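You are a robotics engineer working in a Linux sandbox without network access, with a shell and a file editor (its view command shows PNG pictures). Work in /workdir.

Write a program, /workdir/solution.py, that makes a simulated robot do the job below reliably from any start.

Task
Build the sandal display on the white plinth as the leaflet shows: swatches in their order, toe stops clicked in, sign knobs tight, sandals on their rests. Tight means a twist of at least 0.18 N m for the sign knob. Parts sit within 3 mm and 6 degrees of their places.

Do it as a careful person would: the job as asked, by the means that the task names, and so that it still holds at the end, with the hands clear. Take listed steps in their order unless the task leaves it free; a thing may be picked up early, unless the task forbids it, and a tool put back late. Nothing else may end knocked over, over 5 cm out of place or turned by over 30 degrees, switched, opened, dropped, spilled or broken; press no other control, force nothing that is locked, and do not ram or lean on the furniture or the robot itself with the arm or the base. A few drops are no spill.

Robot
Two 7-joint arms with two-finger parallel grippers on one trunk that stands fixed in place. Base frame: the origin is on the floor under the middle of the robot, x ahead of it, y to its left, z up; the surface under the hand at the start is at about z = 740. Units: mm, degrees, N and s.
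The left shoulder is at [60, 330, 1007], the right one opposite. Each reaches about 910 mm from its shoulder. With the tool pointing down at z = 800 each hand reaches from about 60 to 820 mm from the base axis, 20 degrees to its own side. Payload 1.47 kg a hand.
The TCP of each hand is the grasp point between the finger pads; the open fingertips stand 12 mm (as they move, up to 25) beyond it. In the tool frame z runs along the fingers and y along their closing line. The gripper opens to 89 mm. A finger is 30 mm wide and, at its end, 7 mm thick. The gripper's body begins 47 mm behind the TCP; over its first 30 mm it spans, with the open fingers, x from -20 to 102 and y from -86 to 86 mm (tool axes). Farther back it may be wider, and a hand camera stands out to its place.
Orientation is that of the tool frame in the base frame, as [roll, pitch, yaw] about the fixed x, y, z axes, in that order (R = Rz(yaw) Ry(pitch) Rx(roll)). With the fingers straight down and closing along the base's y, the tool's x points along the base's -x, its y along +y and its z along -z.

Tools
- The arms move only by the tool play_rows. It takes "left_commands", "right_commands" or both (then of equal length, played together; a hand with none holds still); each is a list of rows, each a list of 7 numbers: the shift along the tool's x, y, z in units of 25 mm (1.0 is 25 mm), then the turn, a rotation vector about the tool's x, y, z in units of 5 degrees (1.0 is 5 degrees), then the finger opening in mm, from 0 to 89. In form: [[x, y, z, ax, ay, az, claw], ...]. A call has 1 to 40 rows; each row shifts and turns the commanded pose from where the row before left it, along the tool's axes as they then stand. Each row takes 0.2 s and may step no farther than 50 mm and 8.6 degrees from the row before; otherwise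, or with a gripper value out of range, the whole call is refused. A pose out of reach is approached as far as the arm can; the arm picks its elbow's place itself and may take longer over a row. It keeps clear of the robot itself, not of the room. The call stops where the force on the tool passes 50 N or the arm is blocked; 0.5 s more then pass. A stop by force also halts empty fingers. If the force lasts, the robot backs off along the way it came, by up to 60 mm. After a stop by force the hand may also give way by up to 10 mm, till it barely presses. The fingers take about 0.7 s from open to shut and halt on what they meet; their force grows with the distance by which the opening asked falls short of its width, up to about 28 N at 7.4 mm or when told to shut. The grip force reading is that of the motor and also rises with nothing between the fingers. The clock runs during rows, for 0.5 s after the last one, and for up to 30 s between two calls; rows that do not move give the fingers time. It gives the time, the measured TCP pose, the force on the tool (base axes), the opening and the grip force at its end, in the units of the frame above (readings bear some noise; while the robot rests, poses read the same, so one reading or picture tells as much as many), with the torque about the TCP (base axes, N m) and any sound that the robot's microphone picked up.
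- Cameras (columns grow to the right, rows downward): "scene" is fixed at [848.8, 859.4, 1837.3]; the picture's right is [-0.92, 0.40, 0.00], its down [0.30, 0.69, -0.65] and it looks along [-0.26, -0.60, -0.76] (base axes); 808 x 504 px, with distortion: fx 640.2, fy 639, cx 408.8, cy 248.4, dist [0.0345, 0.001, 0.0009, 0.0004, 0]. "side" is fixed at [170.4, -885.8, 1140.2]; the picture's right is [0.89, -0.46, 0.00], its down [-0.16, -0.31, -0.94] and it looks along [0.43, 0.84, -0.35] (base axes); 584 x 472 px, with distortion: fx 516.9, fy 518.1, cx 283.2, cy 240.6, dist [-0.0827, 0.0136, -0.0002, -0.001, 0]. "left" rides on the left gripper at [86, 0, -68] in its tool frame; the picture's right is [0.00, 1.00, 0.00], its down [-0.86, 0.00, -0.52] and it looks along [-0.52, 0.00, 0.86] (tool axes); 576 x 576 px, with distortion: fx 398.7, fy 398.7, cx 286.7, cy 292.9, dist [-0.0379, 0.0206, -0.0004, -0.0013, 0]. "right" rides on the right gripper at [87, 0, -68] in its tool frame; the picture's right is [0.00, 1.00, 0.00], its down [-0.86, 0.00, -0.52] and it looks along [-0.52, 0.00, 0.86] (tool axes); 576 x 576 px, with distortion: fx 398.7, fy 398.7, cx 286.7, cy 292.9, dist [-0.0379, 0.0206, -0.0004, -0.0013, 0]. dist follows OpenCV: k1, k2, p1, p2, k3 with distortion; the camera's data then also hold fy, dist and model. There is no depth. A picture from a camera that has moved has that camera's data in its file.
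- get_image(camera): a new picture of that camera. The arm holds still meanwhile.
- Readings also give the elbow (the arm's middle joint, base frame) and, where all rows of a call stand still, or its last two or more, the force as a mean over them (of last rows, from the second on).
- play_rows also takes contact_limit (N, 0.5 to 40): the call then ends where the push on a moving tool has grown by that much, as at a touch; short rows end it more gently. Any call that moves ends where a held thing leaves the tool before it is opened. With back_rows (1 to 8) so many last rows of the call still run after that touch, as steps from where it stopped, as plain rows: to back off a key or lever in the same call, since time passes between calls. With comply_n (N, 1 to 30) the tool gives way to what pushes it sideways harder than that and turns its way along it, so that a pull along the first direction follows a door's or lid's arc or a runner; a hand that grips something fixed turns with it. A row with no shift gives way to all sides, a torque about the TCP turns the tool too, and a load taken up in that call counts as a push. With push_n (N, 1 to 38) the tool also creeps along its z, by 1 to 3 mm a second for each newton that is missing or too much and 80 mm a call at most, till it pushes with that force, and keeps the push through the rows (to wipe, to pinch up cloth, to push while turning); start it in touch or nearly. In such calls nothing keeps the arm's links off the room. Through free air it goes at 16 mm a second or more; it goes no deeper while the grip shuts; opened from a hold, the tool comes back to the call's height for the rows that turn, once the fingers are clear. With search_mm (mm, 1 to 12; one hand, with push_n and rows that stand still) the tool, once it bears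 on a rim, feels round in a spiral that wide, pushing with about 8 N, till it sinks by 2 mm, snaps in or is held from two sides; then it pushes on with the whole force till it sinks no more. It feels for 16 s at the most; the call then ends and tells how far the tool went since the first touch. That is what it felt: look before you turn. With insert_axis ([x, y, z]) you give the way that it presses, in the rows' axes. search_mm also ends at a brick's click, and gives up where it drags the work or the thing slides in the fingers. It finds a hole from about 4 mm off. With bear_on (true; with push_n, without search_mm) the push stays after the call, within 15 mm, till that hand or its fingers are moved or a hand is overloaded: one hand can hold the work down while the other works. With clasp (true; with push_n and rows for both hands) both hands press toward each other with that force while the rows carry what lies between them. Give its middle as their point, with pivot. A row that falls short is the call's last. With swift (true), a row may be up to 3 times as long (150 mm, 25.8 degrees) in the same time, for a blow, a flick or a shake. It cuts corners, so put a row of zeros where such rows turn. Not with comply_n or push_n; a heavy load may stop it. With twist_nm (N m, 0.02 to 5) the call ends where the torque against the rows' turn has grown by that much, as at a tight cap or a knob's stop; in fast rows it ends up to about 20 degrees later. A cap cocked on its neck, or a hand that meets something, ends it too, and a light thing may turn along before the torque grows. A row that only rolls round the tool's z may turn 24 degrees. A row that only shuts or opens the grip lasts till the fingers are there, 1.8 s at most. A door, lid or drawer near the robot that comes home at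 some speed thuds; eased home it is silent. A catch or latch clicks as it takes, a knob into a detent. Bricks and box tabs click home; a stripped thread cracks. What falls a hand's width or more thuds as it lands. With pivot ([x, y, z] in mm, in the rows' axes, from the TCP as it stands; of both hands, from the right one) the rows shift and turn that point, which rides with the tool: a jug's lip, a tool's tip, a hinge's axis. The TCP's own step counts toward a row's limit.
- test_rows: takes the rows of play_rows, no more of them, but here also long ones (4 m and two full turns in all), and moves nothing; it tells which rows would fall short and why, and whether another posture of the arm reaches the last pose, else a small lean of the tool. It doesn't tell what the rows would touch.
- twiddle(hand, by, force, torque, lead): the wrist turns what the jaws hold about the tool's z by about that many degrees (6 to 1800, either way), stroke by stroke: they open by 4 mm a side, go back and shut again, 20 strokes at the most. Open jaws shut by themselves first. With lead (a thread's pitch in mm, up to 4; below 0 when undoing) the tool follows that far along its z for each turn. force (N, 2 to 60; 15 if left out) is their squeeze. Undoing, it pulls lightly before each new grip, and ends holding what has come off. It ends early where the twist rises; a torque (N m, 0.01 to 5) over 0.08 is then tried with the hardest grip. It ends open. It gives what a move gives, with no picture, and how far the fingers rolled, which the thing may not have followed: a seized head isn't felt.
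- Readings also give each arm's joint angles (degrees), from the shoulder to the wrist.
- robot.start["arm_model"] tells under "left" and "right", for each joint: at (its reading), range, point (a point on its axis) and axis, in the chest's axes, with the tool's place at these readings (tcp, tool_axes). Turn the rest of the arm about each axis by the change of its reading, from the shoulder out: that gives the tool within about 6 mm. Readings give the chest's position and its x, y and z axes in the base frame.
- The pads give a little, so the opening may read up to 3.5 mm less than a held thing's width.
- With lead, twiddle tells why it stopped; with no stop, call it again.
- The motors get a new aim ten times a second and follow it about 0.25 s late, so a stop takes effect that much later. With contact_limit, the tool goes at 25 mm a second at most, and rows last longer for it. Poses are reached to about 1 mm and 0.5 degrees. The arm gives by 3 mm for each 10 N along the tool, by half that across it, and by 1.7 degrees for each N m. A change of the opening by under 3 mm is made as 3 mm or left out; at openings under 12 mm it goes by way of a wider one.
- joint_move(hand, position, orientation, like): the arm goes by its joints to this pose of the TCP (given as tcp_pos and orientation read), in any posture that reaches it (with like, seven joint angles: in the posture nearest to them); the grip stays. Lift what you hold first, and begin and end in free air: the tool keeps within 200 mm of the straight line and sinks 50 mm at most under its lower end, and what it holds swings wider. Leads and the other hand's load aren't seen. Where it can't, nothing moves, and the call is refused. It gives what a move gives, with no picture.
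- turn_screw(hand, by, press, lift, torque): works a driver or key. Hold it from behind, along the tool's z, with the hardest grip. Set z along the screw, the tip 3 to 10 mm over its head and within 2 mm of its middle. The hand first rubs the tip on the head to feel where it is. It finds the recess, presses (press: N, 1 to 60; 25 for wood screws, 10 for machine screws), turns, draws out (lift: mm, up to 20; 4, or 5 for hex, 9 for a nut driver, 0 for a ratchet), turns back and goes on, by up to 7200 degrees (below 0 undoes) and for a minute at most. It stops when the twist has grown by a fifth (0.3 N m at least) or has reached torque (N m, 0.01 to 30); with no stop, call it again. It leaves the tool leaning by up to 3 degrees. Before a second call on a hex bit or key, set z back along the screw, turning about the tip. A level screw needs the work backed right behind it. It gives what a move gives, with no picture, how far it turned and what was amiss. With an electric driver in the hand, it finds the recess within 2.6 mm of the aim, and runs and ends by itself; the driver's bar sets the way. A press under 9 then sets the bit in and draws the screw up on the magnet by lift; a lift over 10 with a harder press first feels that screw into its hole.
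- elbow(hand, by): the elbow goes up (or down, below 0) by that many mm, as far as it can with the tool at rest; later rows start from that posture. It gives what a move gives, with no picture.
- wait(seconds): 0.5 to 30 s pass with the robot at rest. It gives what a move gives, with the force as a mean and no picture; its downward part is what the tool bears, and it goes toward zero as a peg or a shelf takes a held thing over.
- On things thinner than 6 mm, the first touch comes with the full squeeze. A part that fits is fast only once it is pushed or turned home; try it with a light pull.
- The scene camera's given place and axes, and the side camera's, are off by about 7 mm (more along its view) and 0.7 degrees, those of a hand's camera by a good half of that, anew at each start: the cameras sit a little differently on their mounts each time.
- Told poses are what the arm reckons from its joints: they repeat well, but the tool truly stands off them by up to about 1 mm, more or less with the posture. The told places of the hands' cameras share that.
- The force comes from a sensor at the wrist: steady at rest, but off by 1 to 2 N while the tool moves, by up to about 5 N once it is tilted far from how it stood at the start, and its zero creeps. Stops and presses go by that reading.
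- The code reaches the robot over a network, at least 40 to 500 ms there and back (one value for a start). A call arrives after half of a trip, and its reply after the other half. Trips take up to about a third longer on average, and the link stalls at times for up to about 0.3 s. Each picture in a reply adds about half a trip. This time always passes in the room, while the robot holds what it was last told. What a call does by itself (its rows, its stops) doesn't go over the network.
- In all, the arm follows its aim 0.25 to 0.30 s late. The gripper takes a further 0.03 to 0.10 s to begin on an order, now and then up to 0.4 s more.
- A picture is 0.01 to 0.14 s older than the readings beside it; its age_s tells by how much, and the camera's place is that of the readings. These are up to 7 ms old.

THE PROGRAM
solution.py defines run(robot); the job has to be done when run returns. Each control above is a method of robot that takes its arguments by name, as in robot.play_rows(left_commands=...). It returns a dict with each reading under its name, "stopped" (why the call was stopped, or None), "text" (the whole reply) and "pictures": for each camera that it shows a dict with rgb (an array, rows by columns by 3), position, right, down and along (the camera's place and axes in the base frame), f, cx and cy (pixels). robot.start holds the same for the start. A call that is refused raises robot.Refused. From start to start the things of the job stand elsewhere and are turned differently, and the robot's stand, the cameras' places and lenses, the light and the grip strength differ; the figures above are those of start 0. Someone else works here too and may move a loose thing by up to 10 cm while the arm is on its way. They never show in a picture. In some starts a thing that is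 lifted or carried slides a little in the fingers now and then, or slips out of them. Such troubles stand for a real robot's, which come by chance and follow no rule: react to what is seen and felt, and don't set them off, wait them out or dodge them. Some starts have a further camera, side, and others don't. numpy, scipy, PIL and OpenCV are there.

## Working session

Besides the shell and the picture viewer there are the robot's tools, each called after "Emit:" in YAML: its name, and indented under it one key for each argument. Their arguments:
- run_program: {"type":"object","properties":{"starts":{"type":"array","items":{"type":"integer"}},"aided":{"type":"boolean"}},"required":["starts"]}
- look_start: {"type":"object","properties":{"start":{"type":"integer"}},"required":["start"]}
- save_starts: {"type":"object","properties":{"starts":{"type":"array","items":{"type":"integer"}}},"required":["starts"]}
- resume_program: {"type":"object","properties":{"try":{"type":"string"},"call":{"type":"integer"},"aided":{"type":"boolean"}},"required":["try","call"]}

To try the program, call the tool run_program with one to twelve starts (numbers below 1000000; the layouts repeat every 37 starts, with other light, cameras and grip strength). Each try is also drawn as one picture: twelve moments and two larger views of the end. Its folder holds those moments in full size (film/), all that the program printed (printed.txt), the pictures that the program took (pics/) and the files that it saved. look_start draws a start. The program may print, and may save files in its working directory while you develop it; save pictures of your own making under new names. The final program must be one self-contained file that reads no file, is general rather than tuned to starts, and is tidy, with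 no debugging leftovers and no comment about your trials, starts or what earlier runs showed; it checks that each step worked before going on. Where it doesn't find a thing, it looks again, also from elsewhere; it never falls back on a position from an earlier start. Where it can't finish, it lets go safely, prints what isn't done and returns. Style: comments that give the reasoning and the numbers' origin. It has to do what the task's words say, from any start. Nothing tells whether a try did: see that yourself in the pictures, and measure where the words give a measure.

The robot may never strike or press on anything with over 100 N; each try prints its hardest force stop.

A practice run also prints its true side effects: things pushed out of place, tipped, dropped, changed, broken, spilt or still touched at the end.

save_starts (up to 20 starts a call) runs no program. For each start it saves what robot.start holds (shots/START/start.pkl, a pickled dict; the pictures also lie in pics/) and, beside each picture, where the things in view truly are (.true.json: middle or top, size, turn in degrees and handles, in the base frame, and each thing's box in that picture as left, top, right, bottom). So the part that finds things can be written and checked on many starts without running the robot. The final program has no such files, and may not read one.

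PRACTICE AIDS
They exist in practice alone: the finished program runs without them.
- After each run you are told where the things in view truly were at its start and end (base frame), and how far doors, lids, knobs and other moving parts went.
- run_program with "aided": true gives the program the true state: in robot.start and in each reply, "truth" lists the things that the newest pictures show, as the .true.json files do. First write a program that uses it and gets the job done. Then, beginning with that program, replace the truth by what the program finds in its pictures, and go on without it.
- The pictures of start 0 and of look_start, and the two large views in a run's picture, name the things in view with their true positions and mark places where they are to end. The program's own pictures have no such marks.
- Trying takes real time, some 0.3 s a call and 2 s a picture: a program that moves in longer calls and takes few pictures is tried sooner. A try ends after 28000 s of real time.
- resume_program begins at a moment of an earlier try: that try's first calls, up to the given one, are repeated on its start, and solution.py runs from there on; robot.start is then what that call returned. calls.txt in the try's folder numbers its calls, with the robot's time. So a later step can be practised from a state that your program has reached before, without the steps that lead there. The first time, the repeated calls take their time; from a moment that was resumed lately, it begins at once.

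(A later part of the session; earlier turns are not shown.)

```bash
cd /workdir; cat src/c_vision.py src/d_body.py
```

```text
# ----------------------------------------------------------------------------------------------
# Seeing. A part is placed by pulling its model's edges onto the edges in one or more pictures.
# ----------------------------------------------------------------------------------------------


class Seat:
    """What is learnt about one hand: its arm's offset, its camera's true seat and colour cast."""

    def __init__(self):
        self.offset, self.mount, self.white = np.zeros(3), np.eye(4), np.ones(3, np.float32)


class View:
    """One picture of a hand camera, with the camera's pose and the part that the fingers hide."""

    def __init__(self, picture, told_tool, opening, seat):
        axes = np.array([picture[key] for key in ('right', 'down', 'along')], float).T
        self.told = pose(picture['position'], Rotation.from_matrix(axes).as_matrix())
        self.told_tool, self.opening, self.seat = told_tool, opening, seat
        self.focal = np.array([picture['f'], picture.get('fy', picture['f'])])
        self.centre = np.array([picture['cx'], picture['cy']])
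        self.dist = np.array(picture.get('dist', np.zeros(5)), float)
        self.rgb = cv2.GaussianBlur(np.ascontiguousarray(picture['rgb']), (0, 0), 0.7)
        self.others = np.zeros((0, 5, 3))
        self.update()

    def update(self):
        self.tool = shifted(self.told_tool, self.seat.offset)
        self.camera = shifted(self.told, self.seat.offset) @ self.seat.mount
        self.eye = self.camera[:3, 3]
        self.maps = {}
        self.open = np.ones(self.rgb.shape[:2], np.uint8)
        palm = box((-24, 24), (-53, 53), (-56, -46))
        for points in corners(moved(grown(np.vstack([finger_boxes(self.opening), palm]), 1.0), self.tool)):
            if self.local(points)[:, 2].min() > 15:
                cv2.fillConvexPoly(self.open, cv2.convexHull(self.project(points).round().astype(np.int32)), 0)

    def local(self, points):
        return (points - self.eye) @ self.camera[:3, :3]

    def project(self, points):
        q = self.local(np.asarray(points, float))
        xy = np.clip(q[..., :2] / np.maximum(q[..., 2:], 1.0), -3, 3)
        x, y = xy[..., 0], xy[..., 1]
        k1, k2, p1, p2, k3 = self.dist
        r = np.minimum(x * x + y * y, 1.5)         # the lens model holds only inside the picture
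        scale = 1 + r * (k1 + r * (k2 + r * k3))
        return self.centre + self.focal * np.stack([x * scale + 2 * p1 * x * y + p2 * (r + 2 * x * x),
                                                    y * scale + 2 * p2 * x * y + p1 * (r + 2 * y * y)], -1)

    def rays(self, pixels):
        lens = np.array([[self.focal[0], 0, self.centre[0]], [0, self.focal[1], self.centre[1]], [0, 0, 1]])
        flat = cv2.undistortPoints(np.asarray(pixels, float).reshape(-1, 1, 2), lens, self.dist)[:, 0]
        return unit(np.c_[flat, np.ones(len(flat))] @ self.camera[:3, :3].T)

    def sample(self, image, pixels):
        return cv2.remap(image, pixels.astype(np.float32), None, cv2.INTER_LINEAR, borderMode=cv2.BORDER_REPLICATE)

    def shows(self, points, obstacles=()):
        """Which points lie in the picture, hidden neither by the fingers nor by the boxes."""
        pixels = self.project(points)
        ok = (self.local(points)[:, 2] > 30) & ((pixels > 4) & (pixels < np.array(self.open.shape[::-1]) - 5)).all(1)
        ok[ok] = self.open[pixels[ok, 1].astype(int), pixels[ok, 0].astype(int)] > 0
        for boxes in (obstacles, self.others):
            if len(boxes) and ok.any():
                ok[ok] = ray_lengths(self.eye, points[ok] - self.eye, boxes) > 1
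        return ok

    def picture(self):
        if 'picture' not in self.maps:
            self.maps['picture'] = self.rgb.astype(np.float32)
        return self.maps['picture']

    def colour(self, name):
        """For each pixel, from 0 to 1, how well it goes with one of the kit's colours."""
        if name not in self.maps:
            if len(self.maps) > 3:
                self.maps.clear()              # they take 1.3 MB each and are quickly made anew
            self.maps[name] = colour_map(self.picture() / self.seat.white, name)
        return self.maps[name]


def ramp(value, zero, one):
    return np.clip((value - zero) / (one - zero), 0, 1).astype(np.float32)


def colour_map(rgb, name):
    """The kit's colours lie well apart in u = log(r/g) and w = log(g/b), whatever the exposure.

    The board is at (0.13, 0.26), the racks at (0.23, 0.32), table and plinth at (0, 0)."""
    r, g, b = np.moveaxis(np.log(rgb + 6), 2, 0)
    u, w = r - g, g - b
    if name in ('black', 'white'):
        small = cv2.medianBlur(cv2.resize(g, None, fx=0.125, fy=0.125, interpolation=cv2.INTER_AREA), 3)
        bright = cv2.resize(cv2.blur(cv2.dilate(small, np.ones((17, 17))), (9, 9)), g.shape[::-1])
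        if name == 'white':
            return ramp(np.abs(u + w), 0.3, 0.14) * ramp(np.abs(u), 0.16, 0.08) * ramp(g - bright, -1.2, -0.8)
        tint = 0.22 * ramp(g - bright, -1.0, -2.0)           # dark faces take on the board's colour
        return (ramp(g - bright, -0.3, -0.65) * ramp(np.abs(u + w) - 1.5 * tint, 0.3, 0.16)
                * ramp(np.abs(u) - tint, 0.2, 0.1))
    return {'blue': lambda: ramp(w, -0.13, -0.26) * ramp(u, 0.0, -0.12),
            'teal': lambda: ramp(u, -0.12, -0.28) * ramp(np.abs(w), 0.32, 0.2),
            'green': lambda: ramp(u, 0.0, -0.12) * ramp(w, 0.18, 0.3),
            'red': lambda: ramp(u - w, 0.18, 0.36),
            'yellow': lambda: ramp(w - 2.2 * u, -0.05, 0.2) * ramp(w, 0.42, 0.65) * ramp(u, -0.02, 0.06),
            'brass': lambda: ramp(w - 1.7 * u, 0.05, 0.3) * ramp(w, 0.42, 0.7) * ramp(u, -0.02, 0.06),
            'tan': lambda: ramp(u, 0.27, 0.37) * ramp(w - u, -0.02, 0.1) * ramp(w - 2 * u, 0.15, 0.0),
            'brown': lambda: ramp(u - 0.5 * w, 0.09, 0.15) * ramp(w - u, 0.18, 0.06) * ramp(u - w, 0.36, 0.22),
            }[name]()


def visible_edges(shape, T, view, obstacles):
    """The model's edge points that a view shows, with their pixels and outward normals."""
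    eye = apply(inverse(T), view.eye)
    sight = eye - shape.points
    front_a, front_b = ((face * sight).sum(1) > 0 for face in (shape.face_a, shape.face_b))
    outline = front_a ^ front_b
    # A crease is told from the outline only where neither of its faces is seen at a graze.
    square_on = np.minimum((shape.face_a * unit(sight)).sum(1), (shape.face_b * unit(sight)).sum(1)) > 0.15
    index = np.nonzero(outline | (square_on & shape.sharp))[0]
    for k, piece in enumerate(shape.pieces):
        if piece.planes is not None and len(shape.pieces) > 1:
            depth = shape.points[index] @ piece.planes[:, :3].T + piece.planes[:, 3] + 0.2
            rate = sight[index] @ piece.planes[:, :3].T + 1e-9
            enter = np.where(rate < 0, -depth / rate, 0).max(1)
            leave = np.where(rate > 0, -depth / rate, 1).min(1)
            index = index[(enter >= leave) | (shape.piece[index] == k)]
    index = index[view.shows(apply(T, shape.points[index]), obstacles)]
    points, steps = apply(T, shape.points[index]), shape.steps[index] @ T[:3, :3].T
    pixels = view.project(points)
    along = view.project(points + steps / 2) - view.project(points - steps / 2)
    normals = unit(along[:, ::-1] * (1, -1))
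    outward = np.where(shape.mark[index, None], np.cross(shape.steps, shape.face_a)[index],
                       (shape.face_a + shape.face_b)[index])
    flip = ((view.project(points + unit(outward) @ T[:3, :3].T) - pixels) * normals).sum(1) < 0
    normals[flip] *= -1
    return index, points, pixels, normals, np.linalg.norm(along, axis=1), (outline | shape.mark)[index]


class Match:
    """For each visible edge point of a model, the likeliest edge in the picture within reach."""

    def __init__(self, shape, T, view, obstacles, reach):
        index, self.points, self.pixels, self.normals, length, outline = visible_edges(shape, T, view, obstacles)
        self.index, self.length = index, length * np.where(outline, 1.0, 0.4)
        if not len(index):
            self.offset = self.strength = np.zeros(0)
            self.slope = np.zeros((0, 3))
            return
        span = int(np.ceil(reach)) + 1
        steps = np.arange(-span - 4, span + 5)
        line = self.pixels[:, None] + steps[:, None] * self.normals[:, None]
        beside = self.normals[:, None, ::-1] * (1.3, -1.3)
        rgb = sum(view.sample(view.picture(), line + k * beside) for k in (-1, 0, 1)) / 3

        def at(values, by):
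            return values[:, 4 + by:values.shape[1] - 4 + by]

        step = at(rgb, 1) - at(rgb, -1)
        rise = np.linalg.norm(step, axis=2)
        # Contrast relative to the brightness there; the 25 keeps grain in the dark from counting.
        contrast = rise / (np.linalg.norm(at(rgb, 2) + at(rgb, -2), axis=2) / 2 + 25)
        score = contrast ** 2 / (contrast ** 2 + 0.07 ** 2)
        score[shape.hole[index]] *= step[shape.hole[index]].sum(2) > 0         # holes are darker inside
        for k, piece in enumerate(shape.pieces):
            mine = shape.piece[index] == k
            if piece.colour and mine.any():
                member = view.sample(view.colour(piece.colour), line[mine])
                inside, outside = ((at(member, 2 * s) + at(member, 4 * s)) / 2 for s in (-1, 1))
                score[mine] *= (0.1 + 0.9 * inside) * np.where(outline[mine, None], 1 - 0.7 * outside,
                                                               0.1 + 0.9 * outside)
        before, here, after = rise[:, :-2], rise[:, 1:-1], rise[:, 2:]
        score = score[:, 1:-1] * (here >= before) * (here > after)
        place = steps[5:-5] + 0.5 * (before - after) / np.minimum(before + after - 2 * here, -1e-6)
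        best = np.arange(len(index)), (score * np.exp(-(steps[5:-5] / (reach + 1)) ** 2)).argmax(1)
        self.strength = score[best]
        self.offset = np.where(self.strength > 0, place[best], 0)
        # How many pixels the edge moves along its normal for each mm that the point moves.
        q, scaled = view.local(self.points), self.normals * view.focal
        slope = np.c_[scaled, -(scaled * q[:, :2]).sum(1) / q[:, 2]] / q[:, 2:]
        self.slope = slope @ view.camera[:3, :3].T

    def weights(self):
        """Neighbouring points err alike, so a view counts as 30 independent ones at most."""
        return self.strength * self.length / max(self.length.sum() / 30, 6.0)

    def by_motion(self, about):
        """Pixels per mm of shift and per degree of turn about a point, in the base frame."""
        return np.c_[self.slope, np.radians(np.cross(self.points - about, self.slope))]

    def support(self, only=slice(None), width=1.2):
        """The length, in pixels, of the model's edges that the picture bears out."""
        return (self.length * self.strength * np.exp(-0.5 * (self.offset / width) ** 2))[only].sum()


def robust_step(J, offsets, weights, prior, drift, scale):
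    """Least squares that disregard stray matches, with a prior that pulls drift back to zero."""
    step = np.zeros(J.shape[1])
    for width in (2 * scale, scale, scale):
        w = weights / (1 + ((offsets - J @ step) / width) ** 2) ** 2
        step = np.linalg.solve(J.T @ (J * w[:, None]) + np.diag(prior), J.T @ (w * offsets) - prior * drift)
    return step


# How far a first guess may be off: mm along and degrees about x, y and z.
ON_SURFACE = np.array([20, 20, 0.02, 0.02, 0.02, 20])
ANY_POSE = np.array([20, 20, 10, 20, 20, 20])


def fit(shape, T, views, obstacles, doubt=ANY_POSE, reaches=(12, 8, 5, 3, 2, 2), axes=np.eye(3)):
    """The pose near T that suits the views, the share of its edges found, and their length."""
    drift, frame = np.zeros(6), np.kron(np.eye(2), axes)
    obstacles = [between(view.eye, apply(T, shape.middle), shape.size.max(), obstacles) for view in views]
    for reach in reaches:
        about = apply(T, shape.middle)
        matches = [Match(shape, T, view, boxes, reach) for view, boxes in zip(views, obstacles)]
        step = robust_step(np.vstack([m.by_motion(about) for m in matches]) @ frame,
                           np.hstack([m.offset for m in matches]), np.hstack([m.weights() for m in matches]),
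                           1.0 / np.square(doubt), drift, 0.6 + reach / 3)
        drift += step
        step = frame @ step
        T = shifted(turned(T, spin(step[3:]), about), step[:3])
    matches = [Match(shape, T, view, boxes, 2) for view, boxes in zip(views, obstacles)]
    length = sum(m.length.sum() for m in matches)
    return T, sum(m.support() for m in matches) / (length + 20), length


def between(eye, point, size, boxes):
    """Those of the boxes that may hide something of this size at the point."""
    if not len(boxes):
        return boxes
    z = unit(point - eye)
    x = unit(np.cross(z, X if abs(z[0]) < 0.9 else Y))
    half = size / 2 + 20
    beam = box((-half, half), (-half, half), (0, np.linalg.norm(point - eye) + half),
               pose(eye, np.c_[x, np.cross(z, x), z]))
    return grown(boxes[box_gaps(np.repeat(beam, len(boxes), 0), boxes) < 0], -0.8)


def find_plinth(plinth, views, height):
    """Coarse pose of the plinth: a pale rectangle with a rim of warm-coloured board round it.

    Floor and table can pass for that, so the wells and sockets must be seen in it as well."""
    guesses, cell = [], 3.0
    u, v = np.meshgrid(np.arange(100, 1000, cell), np.arange(-500, 500, cell), indexing='ij')
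    for yaw in range(-12, 13, 3):
        frame = pose((0, 0, height), spin(Z * yaw))
        points = apply(frame, np.c_[u.ravel(), v.ravel(), np.zeros(u.size)])
        total, seen = np.zeros(u.shape), np.zeros(u.shape)
        for view in views:
            rgb = view.sample(view.picture(), view.project(points).reshape(*u.shape, 2)) + 6
            shown = view.shows(points).reshape(u.shape)
            total += np.log(rgb[..., 0] / rgb[..., 2]) * shown
            seen += shown

        def band(x, y, at=(0, 0)):
            size = (int(y / cell) | 1, int(x / cell) | 1)
            sums = [np.roll(cv2.blur(a, size), [-round(s / cell) for s in at], (0, 1)) for a in (total, seen)]
            return np.where(sums[1] > 0.3, sums[0] / (sums[1] + 1e-6), np.nan)

        inside = band(300, 280)
        rims = [band(9, 280, (s * 163, 0)) for s in (1, -1)] + [band(300, 9, (0, s * 153)) for s in (1, -1)]
        contrast = np.nan_to_num(np.array(rims) - inside)
        score = (contrast.mean(0) + contrast.min(0)) / 2
        for _ in range(3):
            i, j = np.unravel_index(score.argmax(), score.shape)
            guesses.append((score[i, j], frame @ pose((u[i, j], v[i, j], 0))))
            score[np.hypot(u - u[i, j], v - v[i, j]) < 60] = 0
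    tried = []
    for _, guess in sorted(guesses, key=lambda entry: -entry[0]):
        if len(tried) < 5 and all(np.linalg.norm((guess - T)[:3, 3]) > 40 for T in tried):
            tried.append(guess)
            for view in views:
                T = fit(plinth, guess, [view], (), (20, 20, 10, 1, 1, 5), (20, 12, 8, 5, 3, 2))[0]
                match = Match(plinth, T, view, (), 2)
                holes = plinth.hole[match.index]
                if match.support(only=holes) > max(150, 0.35 * match.length[holes].sum()):
                    return pose((*T[:2, 3], height), spin(Z * yaw_of(T)))
    return None


def calibrate(plinth, kit, views, obstacles, height_known):
    """Fit the plinth's pose and the seats of the cameras that took the views, all together.

    Returns the pose and, for each view, the share of the plinth's edges that was found."""
    seats = list({id(view.seat): view.seat for view in views}.values())
    # The plinth lies level. As stated, a camera's seat is off by some 4 mm and 0.4 degrees and
    # an arm by about 1 mm. Turning hands tell all of these apart, except for the height.
    free = 0.01 if height_known else 1.0
    doubt = np.array([30, 30, 10 * free, 0.05, 0.05, 5] + [6, 6, 6, 0.6, 0.6, 0.6, 1, 1, free] * len(seats))
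    drift = np.zeros(len(doubt))
    for reach in (5, 3, 2, 2) if height_known else (22, 16, 12, 8, 5, 3, 2):
        matches = [Match(plinth, kit, view, grown(moved(obstacles, kit), -0.8), reach) for view in views]
        rows = []
        for view, match in zip(views, matches):
            J, at = np.zeros((len(match.offset), len(doubt))), 6 + 9 * seats.index(view.seat)
            J[:, :6] = match.by_motion(kit[:3, 3])
            J[:, at:at + 6] = -match.by_motion(view.eye) @ np.kron(np.eye(2), view.camera[:3, :3])
            J[:, at + 6:at + 9] = -match.slope
            rows.append(J)
        step = robust_step(np.vstack(rows), np.hstack([m.offset for m in matches]),
                           np.hstack([m.weights() for m in matches]), 1.0 / doubt ** 2, drift, 0.8 + reach / 3)
        drift += step
        kit = pose(kit[:3, 3] + step[:3], spin(step[3:6]) @ kit[:3, :3])
        for seat, change in zip(seats, step[6:].reshape(-1, 9)):
            seat.mount = seat.mount @ pose(change[:3], spin(change[3:6]))
            seat.offset = seat.offset + change[6:]
        for view in views:
            view.update()
    return kit, [m.support() / (m.length.sum() + 20) for m in matches]


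def white_of(views, kit):
    """A camera's colour cast, from the plinth's white top."""
    grid = np.mgrid[-100:101:10, -90:91:10, 0:1].reshape(3, -1).T
    points = apply(kit, grid)
    rgb = np.vstack([view.sample(view.picture(), view.project(points)[None])[0, view.shows(points)] for view in views])
    rgb = rgb[rgb.max(1) <= max(245, np.percentile(rgb.max(1), 20))]          # clipped pixels have no cast
    return np.median(rgb / rgb[:, 1:2], axis=0).astype(np.float32)

# ----------------------------------------------------------------------------------------------
# The robot's body, as boxes in the tool frame (z along the fingers, x toward the hand camera).
# ----------------------------------------------------------------------------------------------

DOWN = np.diag([1.0, -1.0, -1.0])
CAMERA = pose((86.5, 0, -68), np.array([[0, 1, 0], [-0.855, 0, -0.518], [-0.518, 0, 0.855]]).T)
UPPER_ARM, FOREARM = 297.7, 351.2            # from the joint positions in robot.start['arm_model']
WRIST_BACK, WRIST_OFFSET = 247.0, 76.0

# The stated outline of the hand, grown by 3 to 5 mm: palm, motor housing, plug, camera, wrist.
HAND_BOXES = np.vstack([box((-30, 30), (-53, 53), (-90, -45)), box((-41, 41), (-53, 53), (-150, -90)),
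                        box((-61, -30), (-20, 20), (-126, -79)), box((68, 111), (-26, 26), (-110, -58)),
                        box((30, 105), (-22, 22), (-165, -95)), box((-46, 46), (-46, 46), (-300, -150))])


def fingertip(opening):
    """How far the fingertips stand beyond the TCP; they swing outward as the fingers shut."""
    return np.interp(opening, (0, 12, 26, 40, 60, 89), (24.5, 25.4, 25.3, 24.4, 21.2, 12.5))


def finger_boxes(opening, other=None):
    """Per finger: the thin end of the pad, its thick part, and two boxes round the links.

    With another opening, the boxes cover the fingers' whole way between the two."""
    narrow, wide = sorted((opening, opening if other is None else other))
    tip, inner, gap = max(fingertip(narrow), fingertip(wide)), narrow / 2, wide / 2
    knuckle = np.interp(wide, (0, 26, 55, 89), (52, 62, 73, 84)) + 2
    parts = (((-15, 15), (inner, gap + 7), (tip - 13, tip)), ((-15, 15), (inner, gap + 13.5), (tip - 46, tip - 13)),
             ((-11, 11), (inner, gap + 31), (tip - 58, tip - 38)), ((-11, 11), (0, knuckle), (-90, tip - 54)))
    return np.vstack([box(x, np.multiply(y, side), z) for side in (1, -1) for x, y, z in parts])


def hand_boxes(opening, other=None):
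    return np.vstack([HAND_BOXES, finger_boxes(opening, other)])


def backed(tool, mm):
    """The tool drawn back along its fingers."""
    return shifted(tool, -mm * tool[..., :3, 2])


def tool_axes(heading, lean=0.0, roll=0.0):
    """Fingers down with the camera toward heading; lean swings the fingers toward the camera."""
    heading, lean, roll = (np.asarray(a, float)[..., None] for a in np.broadcast_arrays(heading, lean, roll))
    return spin(Z * heading) @ spin(Y * -lean) @ spin(X * roll) @ DOWN


def heading_and_tilt(R):
    """A tool orientation as a heading about the vertical followed by one tilt (a rotation vector)."""
    tilt = swing(-Z, R[..., :3, 2])
    return yaw_of(spin(-tilt) @ R[..., :3, :3]), tilt


class Posture:
    """Where an arm would be, elbow up, for a stack of tool poses.

    The arm picks its own elbow, so this only ranks poses; test_rows has the last word."""

    def __init__(self, shoulder, tools):
        x, z = tools[:, :3, 0], tools[:, :3, 2]
        flange = tools[:, :3, 3] - WRIST_BACK * z
        out = unit((flange - shoulder) * (1, 1, 0))
        left = np.cross(Z, out)
        forearm = unit(out - 0.6 * Z)
        for _ in range(2):
            hinge = np.cross(forearm, z)
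            hinge = hinge * np.sign((hinge * left).sum(1, keepdims=True) + 1e-9) + 0.3 * left
            offset = unit(np.cross(z, hinge))
            self.wrist = flange - WRIST_OFFSET * offset
            self.stretch = np.linalg.norm(self.wrist - shoulder, axis=1)
            line = unit(self.wrist - shoulder)
            up = unit(Z - line * line[:, 2:])
            along = (UPPER_ARM ** 2 - FOREARM ** 2 + self.stretch ** 2) / (2 * self.stretch)
            rise = np.sqrt(np.maximum(UPPER_ARM ** 2 - along ** 2, 0))
            self.elbow = shoulder + line * along[:, None] + up * rise[:, None]
            forearm = unit(self.wrist - self.elbow - up * 77.5)      # its axis passes over the elbow
        self.bend = angle(forearm, z) * np.sign((np.cross(forearm, z) * left).sum(1))
        self.span = np.linalg.norm((self.wrist - shoulder)[:, :2], axis=1)
        self.roll = np.degrees(np.arctan2(-(np.cross(offset, x) * z).sum(1), (offset * x).sum(1)))

    def strain(self):
        """0 for an easy pose, about 1 at the edge of what the arm can do, inf beyond it."""
        strain = (ramp(self.stretch, 600, 645) + ramp(self.span, 260, 170) + ramp(np.abs(self.roll), 140, 180)
                  + ramp(self.bend, 115, 150) + 0.4 * ramp(np.abs(self.bend), 20, 0))
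        return np.where((self.stretch > 644) | (self.span < 150), np.inf, strain)

    def boxes(self):
        return limb_boxes(self.elbow, self.wrist, 56)


def limb_boxes(a, b, radius):
    """One box for each pair of joints a, b, round the link between them."""
    z = unit(b - a)
    x = unit(np.cross(z, Z + 1e-3 * X))
    half = np.c_[np.full((len(a), 2), radius), np.linalg.norm(b - a, axis=1) / 2 + 0.8 * radius]
    return np.stack([(a + b) / 2, half, x, np.cross(z, x), z], axis=1)
```

```bash
cd /workdir; cat src/e_arm.py
```

```text
# ----------------------------------------------------------------------------------------------
# Moving. Ways are planned round the known things and put to test_rows before they are played.
# ----------------------------------------------------------------------------------------------

ROW_MM, ROW_DEGREES = 48.0, 8.3        # just under the 50 mm and 8.6 degrees that a row may take
WIDE_OPEN = 89.0


class Trouble(Exception):
    """A step did not go as planned; the caller may look again and retry."""


class Stance:
    """A tool pose as position, tilt and a heading that is not wrapped, so that it tells the way round."""

    def __init__(self, p, heading, tilt):
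        self.p, self.heading, self.tilt = np.asarray(p, float), heading, tilt

    @staticmethod
    def near(T, heading):
        own, tilt = heading_and_tilt(T)
        return Stance(T[:3, 3], heading + wrap(own - heading), tilt)

    def at(self, p):
        return Stance(p, self.heading, self.tilt)

    def turn_to(self, other):
        """The most that the tool turns on the way; the two motions add up the more, the more it is tilted."""
        about, over = abs(other.heading - self.heading), np.linalg.norm(other.tilt - self.tilt)
        lean = np.radians(min(90, max(np.linalg.norm(self.tilt), np.linalg.norm(other.tilt))))
        return np.sqrt(about ** 2 + over ** 2 + 2 * about * over * np.sin(lean))

    def seconds_to(self, other):
        return 0.2 * max(np.linalg.norm(other.p - self.p) / ROW_MM, self.turn_to(other) / ROW_DEGREES)

    def poses_to(self, other, mm, degrees):
        """The poses on the straight way there, at most so far apart, without this one."""
        count = int(np.ceil(max(np.linalg.norm(other.p - self.p) / mm, self.turn_to(other) / degrees, 1)))
        t = np.arange(1, count + 1)[:, None] / count
        headings = self.heading + t[:, 0] * (other.heading - self.heading)
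        return pose(self.p + t * (other.p - self.p), spin(self.tilt + t * (other.tilt - self.tilt)) @ tool_axes(headings))


def rows_through(start, poses, opening):
    steps = inverse(np.concatenate([[start], poses[:-1]])) @ poses
    return np.c_[steps[:, :3, 3] / 25, spin_of(steps[:, :3, :3]) / 5, np.full(len(steps), opening)].tolist()


class Link:
    """The calls to the robot, and its latest readings."""

    def __init__(self, robot):
        self.robot, self.reading, self.snaps = robot, dict(robot.start), 0

    def call(self, name, **arguments):
        try:
            reply = getattr(self.robot, name)(**arguments)
        except self.robot.Refused as refusal:
            raise Trouble(f'{name} was refused: {refusal}') from None
        self.reading.update(reply)
        self.snaps += 'heard: snap' in reply['text']
        trace(name, arguments, reply)  #DEV
        return reply


class Arm:
    def __init__(self, link, name):
        self.link, self.name, self.side = link, name, 1 if name == 'left' else -1
        start = link.robot.start
        model = start['arm_model'][name]
        self.shoulder = np.array(start['chest position']) + np.array(model['point'][0]) @ np.array(start['chest axes'])
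        self.roll_sign = -np.sign(np.dot(model['axis'][6], model['tool_axes'][2]))
        self.seat = Seat()
        self.opening = WIDE_OPEN
        self.part, self.held = None, None      # what it holds, and that part's pose in the tool frame
        self.span, self.source = 0.0, None     # how wide that part is, and the place it came from

    def read(self, what):
        return np.array(self.link.reading[f'{self.name}_{what}'], float)

    def told(self):
        return pose(self.read('tcp_pos'), Rotation.from_euler('xyz', self.read('orientation'), degrees=True).as_matrix())

    def tool(self):
        return shifted(self.told(), self.seat.offset)

    def width(self):
        return float(self.read('gripper_width'))

    def holds(self):
        """The opening reads up to 3.5 mm less than the width of a held thing."""
        return -4.0 < self.width() - self.span < 2.0

    def bearing(self, p):
        return np.degrees(np.arctan2(p[..., 1] - self.shoulder[1], p[..., 0] - self.shoulder[0]))

    def stance(self):
        """The last joint tells which way round the hand has come to its heading."""
        T = self.tool()
        return Stance.near(T, self.bearing(T[:3, 3]) + self.roll_sign * self.read('joint angles')[6])

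    def stances(self, T):
        """The ways round to a pose: one, or two where the last joint comes near its ends."""
        roll, bearing = Posture(self.shoulder, T[None]).roll[0], self.bearing(T[:3, 3])
        rolls = [roll] + ([roll - 360 * np.sign(roll)] if abs(roll) > 165 else [])
        return [Stance.near(T, bearing + r) for r in rolls]

    def body(self, tool, hand, elbow=None):
        """The whole arm at a pose, with room to spare, for the other arm to keep clear of."""
        posture = Posture(self.shoulder, tool[None])
        elbow = posture.elbow if elbow is None else elbow[None]
        return np.vstack([moved(hand, tool), limb_boxes(self.shoulder[None], elbow, 70), limb_boxes(elbow, posture.wrist, 70)])

    def own_boxes(self):
        return self.body(self.tool(), self.hand(), self.read('elbow'))

    def hand(self):
        """The boxes of the hand as it is, with what it holds."""
        load = [moved(self.part.shape.boxes, self.held)] if self.part else []
        return np.vstack([hand_boxes(self.width())] + load)

    def room(self, poses, hand, obstacles):
        """Clearance and strain of the arm with these hand boxes at each of the poses."""
        posture = Posture(self.shoulder, poses)
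        boxes = np.concatenate([moved(hand, poses), posture.boxes()[:, None]], axis=1)
        return clearance(boxes, obstacles), posture.strain()

    def route(self, start, goal, leaving, arriving, obstacles):
        """The lowest free way: out of the one place, across, and into the other. None if there is none.

        leaving and arriving are the hand's boxes; the fingers may move after the way's first leg.
        Low ways keep a drop harmless. Across, 12 mm of room allow for corners that the arm cuts."""
        def free(a, b, need=12.0, hand=arriving):
            gaps, strain = self.room(a.poses_to(b, 15, 5), hand, obstacles)
            return gaps.min() >= need and np.isfinite(strain).all()

        def exits(end, height, hand):
            rise = height - end.p[2]
            if rise < 1:
                return [end]
            here = end.poses_to(end, 1, 1)
            need = min(4.0, self.room(here, hand, obstacles)[0][0] - 0.5)
            inward = unit((self.shoulder - end.p) * (1, 1, 0))
            ways = [Z, here[0, :3, 2] / min(here[0, 2, 2], -0.4), Z + 0.6 * inward, Z + 1.5 * inward]
            tops = (end.at(end.p + rise * way) for way in ways)
            return [top for top in tops if free(end, top, need, hand)][:2]

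        if self.room(start.poses_to(start, 1, 1), arriving, obstacles)[0][0] > 4 and free(start, goal):
            return [start, start, goal]
        base = max(start.p[2], goal.p[2])
        for height in base + np.array([0, 20, 45, 75, 110, 150, 200, 260, 320]):
            entries = exits(goal, height, arriving)
            for a in exits(start, height, leaving) if entries else ():
                if self.room(a.poses_to(a, 1, 1), arriving, obstacles)[0][0] < 4:
                    continue
                for b in entries:
                    if free(a, b):
                        return [start, a, b, goal]
                    middle = (a.p + b.p) / 2
                    middle[:2] = self.shoulder[:2] + 420 * unit((middle - self.shoulder)[:2])
                    via = Stance(middle, (a.heading + b.heading) / 2, (a.tilt + b.tilt) / 2)
                    if free(a, via) and free(via, b):
                        return [start, a, via, b, goal]
        return None

    def reaches(self, way):
        """Whether the arm can follow these stances, the first of which is its present one."""
        for mm, degrees in ((150, 25), (300, 50)):
            poses = np.concatenate([a.poses_to(b, mm, degrees) for a, b in zip(way, way[1:]) if a is not b])
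            if len(poses) <= 40:
                break
        try:
            reply = self.link.robot.test_rows(**{f'{self.name}_commands': rows_through(self.tool(), poses, self.opening)})
        except self.link.robot.Refused:
            return False
        return 'fall short' not in reply['text']

    def play(self, rows, **options):
        for at in range(0, len(rows), 40):
            reply = self.link.call('play_rows', **{f'{self.name}_commands': rows[at:at + 40]}, **options)
            if reply['stopped']:
                break
        return reply

    def still(self, count=1):
        return [[0.0] * 6 + [float(self.opening)]] * count

    def follow(self, way, opening=None):
        """Play a way. A still row at each corner lets the arm, which lags by 0.3 s, catch up.

        The arm swings its elbow round as the hand turns, so long turns pause to raise it again."""
        rows, last, turn = [], self.tool(), 0.0
        for leg, (a, b) in enumerate(zip(way, way[1:])):
            if leg == 1 and opening not in (None, self.opening):
                self.opening = opening
                rows += self.still()
            if a.seconds_to(b) < 1e-4:
                continue
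            poses = a.poses_to(b, ROW_MM, ROW_DEGREES)
            for piece in np.array_split(poses, max(1, int(np.ceil(a.turn_to(b) / 130)))):
                rows += rows_through(last, piece, self.opening) + self.still()
                last, turn = piece[-1], turn + a.turn_to(b) * len(piece) / len(poses)
                if turn > 50:
                    self.play_to(rows, last)
                    self.raise_elbow()
                    rows, turn = [], 0.0
        if rows:
            self.play_to(rows, last)

    def play_to(self, rows, T):
        stopped = self.play(rows)['stopped']
        if stopped or np.linalg.norm((self.tool() - T)[:3, 3]) > 15:
            raise Trouble(f"the {self.name} arm did not get there: {stopped or 'it fell short'}")

    def raise_elbow(self):
        sunk = Posture(self.shoulder, self.tool()[None]).elbow[0, 2] - self.read('elbow')[2]
        if sunk > 25:
            self.link.call('elbow', hand=self.name, by=float(sunk - 5))

    def straight_to(self, T, mm=ROW_MM, **options):
        """A short straight move from the measured pose."""
        here = self.stance()
        poses = here.poses_to(Stance.near(T, here.heading), mm, ROW_DEGREES * min(1.0, mm / 15))
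        return self.play(rows_through(self.tool(), poses, self.opening) + self.still(), **options)

    def settle(self, T, within=0.4):
        """Take out what a move has missed; each landing scatters by some tenths of a millimetre."""
        for _ in range(3):
            miss = inverse(self.tool()) @ T
            if np.linalg.norm(miss[:3, 3]) < within and np.linalg.norm(spin_of(miss[:3, :3])) < within:
                return
            self.straight_to(T)

    def shift_rows(self, by, mm):
        count = max(1, int(np.ceil(np.linalg.norm(by) / mm)))
        return [[*(self.tool()[:3, :3].T @ by / count / 25).tolist(), 0.0, 0.0, 0.0, float(self.opening)]] * count

    def shift(self, by, mm=ROW_MM, **options):
        """Shift the commanded pose, in base axes."""
        return self.play(self.shift_rows(np.asarray(by, float), mm), **options)

    def press(self, direction, newtons, **options):
        return self.play(self.still(4), push_n=newtons, insert_axis=(self.tool()[:3, :3].T @ direction).tolist(), **options)

    def grip(self, opening):
        self.opening = float(np.clip(opening, 0, WIDE_OPEN))
        return self.play(self.still(2))

    def view(self):
        reply = self.link.call('get_image', camera=self.name)
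        return View(reply['pictures'][self.name], self.told(), self.width(), self.seat)
```

```bash
cd /workdir; cat src/f_parts.py
```

```text
# ----------------------------------------------------------------------------------------------
# The parts: how each can lie, how it can be gripped, and how it is found.
# ----------------------------------------------------------------------------------------------


class Grip:
    """A tool pose in a part's frame, the width between the pads, and a cost in seconds.

    The hand may close in rolled a little to one side; the pads then tip the part square to them."""

    def __init__(self, tool, width, cost, roll=0.0):
        self.tool, self.width, self.cost = tool, width, cost
        self.closing_in = turned(tool, spin(X * roll), apply(tool, Z * (fingertip(width) - 5)))


def grips(width, patch, tips, angles, frame=np.eye(4), cost=0.0):
    """Grips that close along a frame's y on a patch, given by its half width along x and its range along z.

    tips are the x and the z that the middle of the fingertips' edge may have. At angle 0 the
    fingers come down the frame's z. Only what lies 2 mm inside the pads' rim counts as held."""
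    x, z = np.meshgrid(np.linspace(-patch[0], patch[0], 9), np.linspace(*patch[1], 25))
    points, out = np.c_[x.ravel(), np.zeros(x.size), z.ravel()], []
    for turn, x, z in itertools.product(angles, *tips):
        axes = tool_axes(0, turn)
        across, _, along = ((points - (x, 0, z)) @ axes).T
        share = np.mean((np.abs(across) < 13) & (along < -2) & (along > -36))
        if share > 0.15:
            tool = frame @ pose((x, 0, z) - fingertip(width) * axes[:, 2], axes)
            out.append(Grip(tool, width, cost + 0.08 * abs(turn) + 0.15 * abs(x) + 3 * max(0.45 / share - 1, 0) ** 2))
    return out


def both_ways(width, patch, tips, angles, frame, cost=0.0):
    """The same grips with the camera on either side."""
    return [grip for turn in (0, 180) for grip in grips(width, patch, tips, angles, frame @ pose(R=spin(Z * turn)), cost)]


def clear_grips(holds, shape):
    """Those of some equally wide grips to which the hand can come without running into the part itself."""
    tools, hand = np.array([grip.tool for grip in holds]), hand_boxes(holds[0].width + 6)
    gaps = np.min([clearance(moved(hand, backed(tools, mm)), shape.boxes) for mm in (0, 20)], axis=0)
    return [grip for grip, gap in zip(holds, gaps) if gap > 0.5]


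def flipped(shape, turn):
    """The motion that turns a part about its middle."""
    return turned(np.eye(4), spin(turn), shape.middle)


class Part:
    def __init__(self, name, shape, colour, holds, lies, turns=1, doubles=(), proof=0.38):
        """lies are the turns that lay it down from upright. It is alike in so many turns about
        its z (24 stands for a round part), and nearly alike when turned into one of its doubles.
        It counts as seen where the pictures bear out the share proof of its edges."""
        self.name, self.shape, self.colour, self.turns, self.proof = name, shape, colour, turns, proof
        self.grips = [grip for width in {grip.width for grip in holds}
                      for grip in clear_grips([grip for grip in holds if grip.width == width], shape)]
        self.lies = [spin(turn) for turn in lies]
        self.doubles = [flipped(shape, turn) for turn in doubles]
        self.stands = shape.size.max() < 60 and shape.size.min() > 19      # by itself, on a flat top
        self.play = (0.5, 0.5, 0.1, 0.1, 0.1, 1)       # how far it can shift and turn in its seat
        self.pose = None
        self.sure = False                      # whether it has been seen there from close by
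        self.lost_at = None                    # where to begin a search

    def boxes(self):
        return moved(self.shape.boxes, self.pose)

    def middle(self):
        return apply(self.pose, self.shape.middle)

    def alike(self):
        return pose(R=spin(np.arange(self.turns)[:, None] * Z * 360 / self.turns))

    def miss(self, target):
        """How far it is from a pose: mm at its middle, and degrees."""
        off = np.linalg.norm(self.middle() - apply(target, self.shape.middle))
        if self.turns == 24:
            return off, angle(self.pose[:3, 2], target[:3, 2])
        return off, np.linalg.norm(spin_of((inverse(self.pose) @ target @ self.alike())[:, :3, :3]), axis=1).min()

    def tilt(self):
        return angle(self.pose[:3, 2], Z)

    def lose(self, at):
        self.pose, self.sure, self.lost_at = None, False, at

    def evidence(self, T, views, obstacles):
        """Pixels of edge that speak for a pose, less those that are missing.

        Each view is fitted by itself, so that the cameras' own small errors do not count."""
        total = 0.0
        for view in views:
            own = fit(self.shape, T, [view], obstacles, (2, 2, 2, 4, 4, 4), (4, 3, 2, 2))[0]
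            match = Match(self.shape, own, view, grown(obstacles, -0.8), 2)
            total += match.support(width=0.7) - 0.35 * match.length.sum()
            if self.name == 'sign':
                total += 500 * lettering(own, view, obstacles)
        return total


def lettering(T, view, obstacles):
    """Correlation of the sign's face with the ink of its words, which both faces bear alike."""
    ink = np.array(list('16545627844326645652002863237524736857620155563773353666459636664694496443795862'), float)
    face = np.sign(apply(inverse(T), view.eye)[0])
    y, z = np.meshgrid(np.linspace(-98.75, 98.75, len(ink)) * face, np.arange(20, 37, 2))
    points = apply(T, np.stack([np.full(y.shape, 7 * face), y, z], -1))
    shown = view.shows(points[4], obstacles)
    if shown.sum() < 40 or abs(unit(view.eye - points[4, 40]) @ T[:3, 0]) < 0.3:
        return 0.0
    return np.corrcoef(view.sample(view.picture(), view.project(points))[..., 0].mean(0)[shown], ink[shown])[0, 1]


UP, OVER = (0, 0, 0), (0, 180, 0)
ACROSS = pose(R=spin(Z * 90))
SLANTS = (0, 10, -10, 20, -20, 30, -30, 38, -38, 45, -45, 55, -55)
ALL_ROUND = SLANTS + (180,) + tuple(sign * turn for turn in (5, 15, 70, 90, 102, 112, 125, 135, 145) for sign in (1, -1))
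OFF_CENTRE = (0, 6, -6, 10.5, -10.5)


def rolled(width, patch, height):
    """Grips for a round part so close to a pole that the hand must lean past it sideways."""
    return [Grip(grip.tool, width, grip.cost + 10, roll) for roll in (10, -10)
            for grip in grips(width, patch, ((11.5, -11.5), (height,)), (0, 5, -5, 10, -10))]


def end_to_end(height):
    """Grips on the two ends of a round part that lies on its side; they serve to fetch it nearer."""
    return grips(height, (5, (-5, 5)), ((0, 8, -8), (-9, -5)), (0,), pose((0, 0, height / 2), spin(X * 90)), 6)


def swatch(colour):
    side = (0, (1.3, 19.5))
    holds = grips(26, side, (OFF_CENTRE, (6, 10, 12.7, 14.5)), ALL_ROUND) + rolled(26, side, 11) + end_to_end(24)
    return Part(f'{colour} swatch', swatch_shape(colour), colour, holds, [UP, (0, 27, 0), (0, 90, 0)], 24, [OVER])


def holder():
    patch, tips = (12, (0, 26)), (OFF_CENTRE, (6, 10.5, 13, 17))
    holds = grips(24, patch, tips, ALL_ROUND, ACROSS) + grips(50, patch, tips, ALL_ROUND, cost=1.5)
    holds += [grip for turn in (0, 180) for grip in both_ways(
        26, (13, (-12, 12)), ((0,), (-8, -3)), SLANTS[:9], pose((0, 0, 13), spin(Z * turn) @ spin(Y * 90)) @ ACROSS, 6)]
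    return Part('ticket holder', holder_shape(), 'black', holds, [UP, (0, 90, 0), (90, 0, 0)], 2,
                [(0, 90, 0), (0, 180, 0), (0, 270, 0)])


def ticket():
    holds = both_ways(2, (13, (28, 42)), ((0,), (26,)), SLANTS[:7], ACROSS)
    return Part('ticket', ticket_shape(), 'yellow', holds, [(0, 90, 0)])


def post(name, height):
    holds = grips(16, (8, (height - 20, height)), ((0, 5, -5), (height - 20, height - 14)), SLANTS + (65, -65))
    return Part(name, post_shape(height), None, holds, [(0, 90, 0)], 4)


def rest(name):
    holds = [grip for x, cost in ((7, 0), (-20, 2), (30, 2)) for grip in both_ways(
        54, (13, (-8, 0)), ((0,), (-11,)), SLANTS[:9], pose((x, 0, rest_top(x))), cost)]
    return Part(name, rest_shape(), 'brown', holds, [(0, -1, 0), (0, 20, 0), (0, 190, 0), (90, 0, 0), (-90, 0, 0)])


def stop(name):
    holds = grips(12.7, (0, (0, 21.5)), ((0, 6, -6), (7, 11, 14)), SLANTS + (65, -65))
    return Part(name, stop_shape(), 'brass', holds, [(0, 90, 0)], 24)


def pole(name):
    holds = [grip for z, cost in ((110, 0), (85, 2)) for grip in grips(
        12, (6, (z, z + 20)), ((0, 6, -6), (z,)), SLANTS[5:] + (65, -65), cost=cost)]
    return Part(name, pole_shape(), None, holds, [(0, 90, 0)], 4)


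def sign():
    """It is taken by its faces, or by its long edges where it lies flat."""
    holds = []
    for y in (0, 25, -25, 50, -50, 75, -75):
        holds += grips(14, (13, (34, 56)), ((0,), (32, 38, 44)), SLANTS + (50, -50, 62, -62), pose((0, y, 0)) @ ACROSS,
                       (y / 30) ** 2)
        holds += both_ways(56, (13, (-7, 7)), ((0,), (-4, 0)), SLANTS[:9], pose((0, y, 28), spin(Y * 90)) @ ACROSS,
                           15 + (y / 30) ** 2)
    return Part('sign', sign_shape(), 'teal', holds, [UP, (0, 90, 0)], 2, [OVER])


def knob(name):
    rim = (0, (6, 20))
    holds = grips(27, rim, (OFF_CENTRE, (6.5, 10, 13)), ALL_ROUND) + rolled(27, rim, 9) + end_to_end(20)
    return Part(name, knob_shape(), 'black', holds, [UP, (0, 45, 0), (0, 90, 0), OVER], 24, proof=0.27)


def sandal(name, side):
    holds = both_ways(51, (13, (0, 14)), ((0,), (3, 7)), SLANTS[:9], sandal_waist(side))
    return Part(name, sandal_shape(side), 'tan', holds, [UP])


def guesses(part, views, kit, area, count):
    """Resting poses whose footprints cover the part's colour, as the views see it on the table."""
    cell = 3.0
    x, y = np.meshgrid(np.arange(*area[0], cell), np.arange(*area[1], cell), indexing='ij')
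    floor, found = floor_height(x, y), []
    compact = part.shape.size.max() < 60
    for lie in part.lies:
        body = (corners(part.shape.boxes).reshape(-1, 3) - part.shape.middle) @ lie.T
        points = apply(kit, np.stack([x, y, floor - body[:, 2].min()], -1))
        votes, seen = np.zeros(x.shape, np.float32), np.full(x.shape, 0.3, np.float32)
        for view in views:
            shown = view.shows(points.reshape(-1, 3)).reshape(x.shape)
            votes += view.sample(view.colour(part.colour), view.project(points)) * shown
            seen += shown
        votes /= seen
        for yaw in range(0, 360 // part.turns if abs(lie[2, 2]) > 0.999 else 360, 45 if compact else 10):
            reach = int(np.linalg.norm(body[:, :2], axis=1).max() / cell) + 5
            outline = (body @ spin(Z * yaw).T)[:, 1::-1] / cell + reach
            inside = np.zeros((2 * reach + 1,) * 2, np.uint8)
            cv2.fillConvexPoly(inside, cv2.convexHull(outline.round().astype(np.int32)), 1)
            around = cv2.dilate(inside, np.ones((7, 7))) - inside
            kernel = inside / inside.sum() - 0.6 * around / around.sum()
            score = cv2.filter2D(votes, -1, kernel, borderType=cv2.BORDER_CONSTANT)
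            for _ in range(count):
                i, j = np.unravel_index(score.argmax(), score.shape)
                found.append((score[i, j], pose(points[i, j], kit[:3, :3] @ spin(Z * yaw) @ lie) @ pose(-part.shape.middle)))
                score[np.hypot(x - x[i, j], y - y[i, j]) < 28] = 0
    found.sort(key=lambda entry: -entry[0])
    return [T for score, T in found[:None if compact else 14 * count] if score > max(0.1, 0.35 * found[0][0])]


def sightings(part, views, kit, obstacles, area, count):
    """Distinct places where the part may be, as (share of its edges found, pose), the best first."""
    def fitted(T, reaches):
        point = apply(T, part.shape.middle)
        near = sorted((view for view in views if view.shows(point[None])[0]),
                      key=lambda view: np.linalg.norm(view.eye - point))[:4]
        if not near:
            return 0.0, T
        scale = max(1.0, 350 / np.linalg.norm(near[0].eye - point))
        T, share, length = fit(part.shape, T, near, obstacles, (20, 20, 3, 12, 12, 20), (scale * reaches[0],) + reaches)
        # Little of an outline proves little, and nothing stands in the table or hangs in the air.
        low = apply(inverse(kit) @ T, part.shape.vertices)
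        over = (low[:, 2] - floor_height(low[:, 0], low[:, 1])).min()
        return share * min(1.0, length / 200) * ramp(over, -9, -3) * ramp(over, 45, 25), T

    def distinct(entries, each):
        kept = []
        for share, T in sorted(entries, key=lambda entry: -entry[0]):
            point = apply(T, part.shape.middle)
            if share > 0.15 and sum(np.linalg.norm(apply(other, part.shape.middle) - point) < 15 for _, other in kept) < each:
                kept.append((share, T))
        return kept

    rough = distinct([fitted(T, (7, 3)) for T in guesses(part, views, kit, area, count)], 4)
    return distinct([fitted(T, (3, 2, 2)) for _, T in rough[:6 * count]], 1)
```

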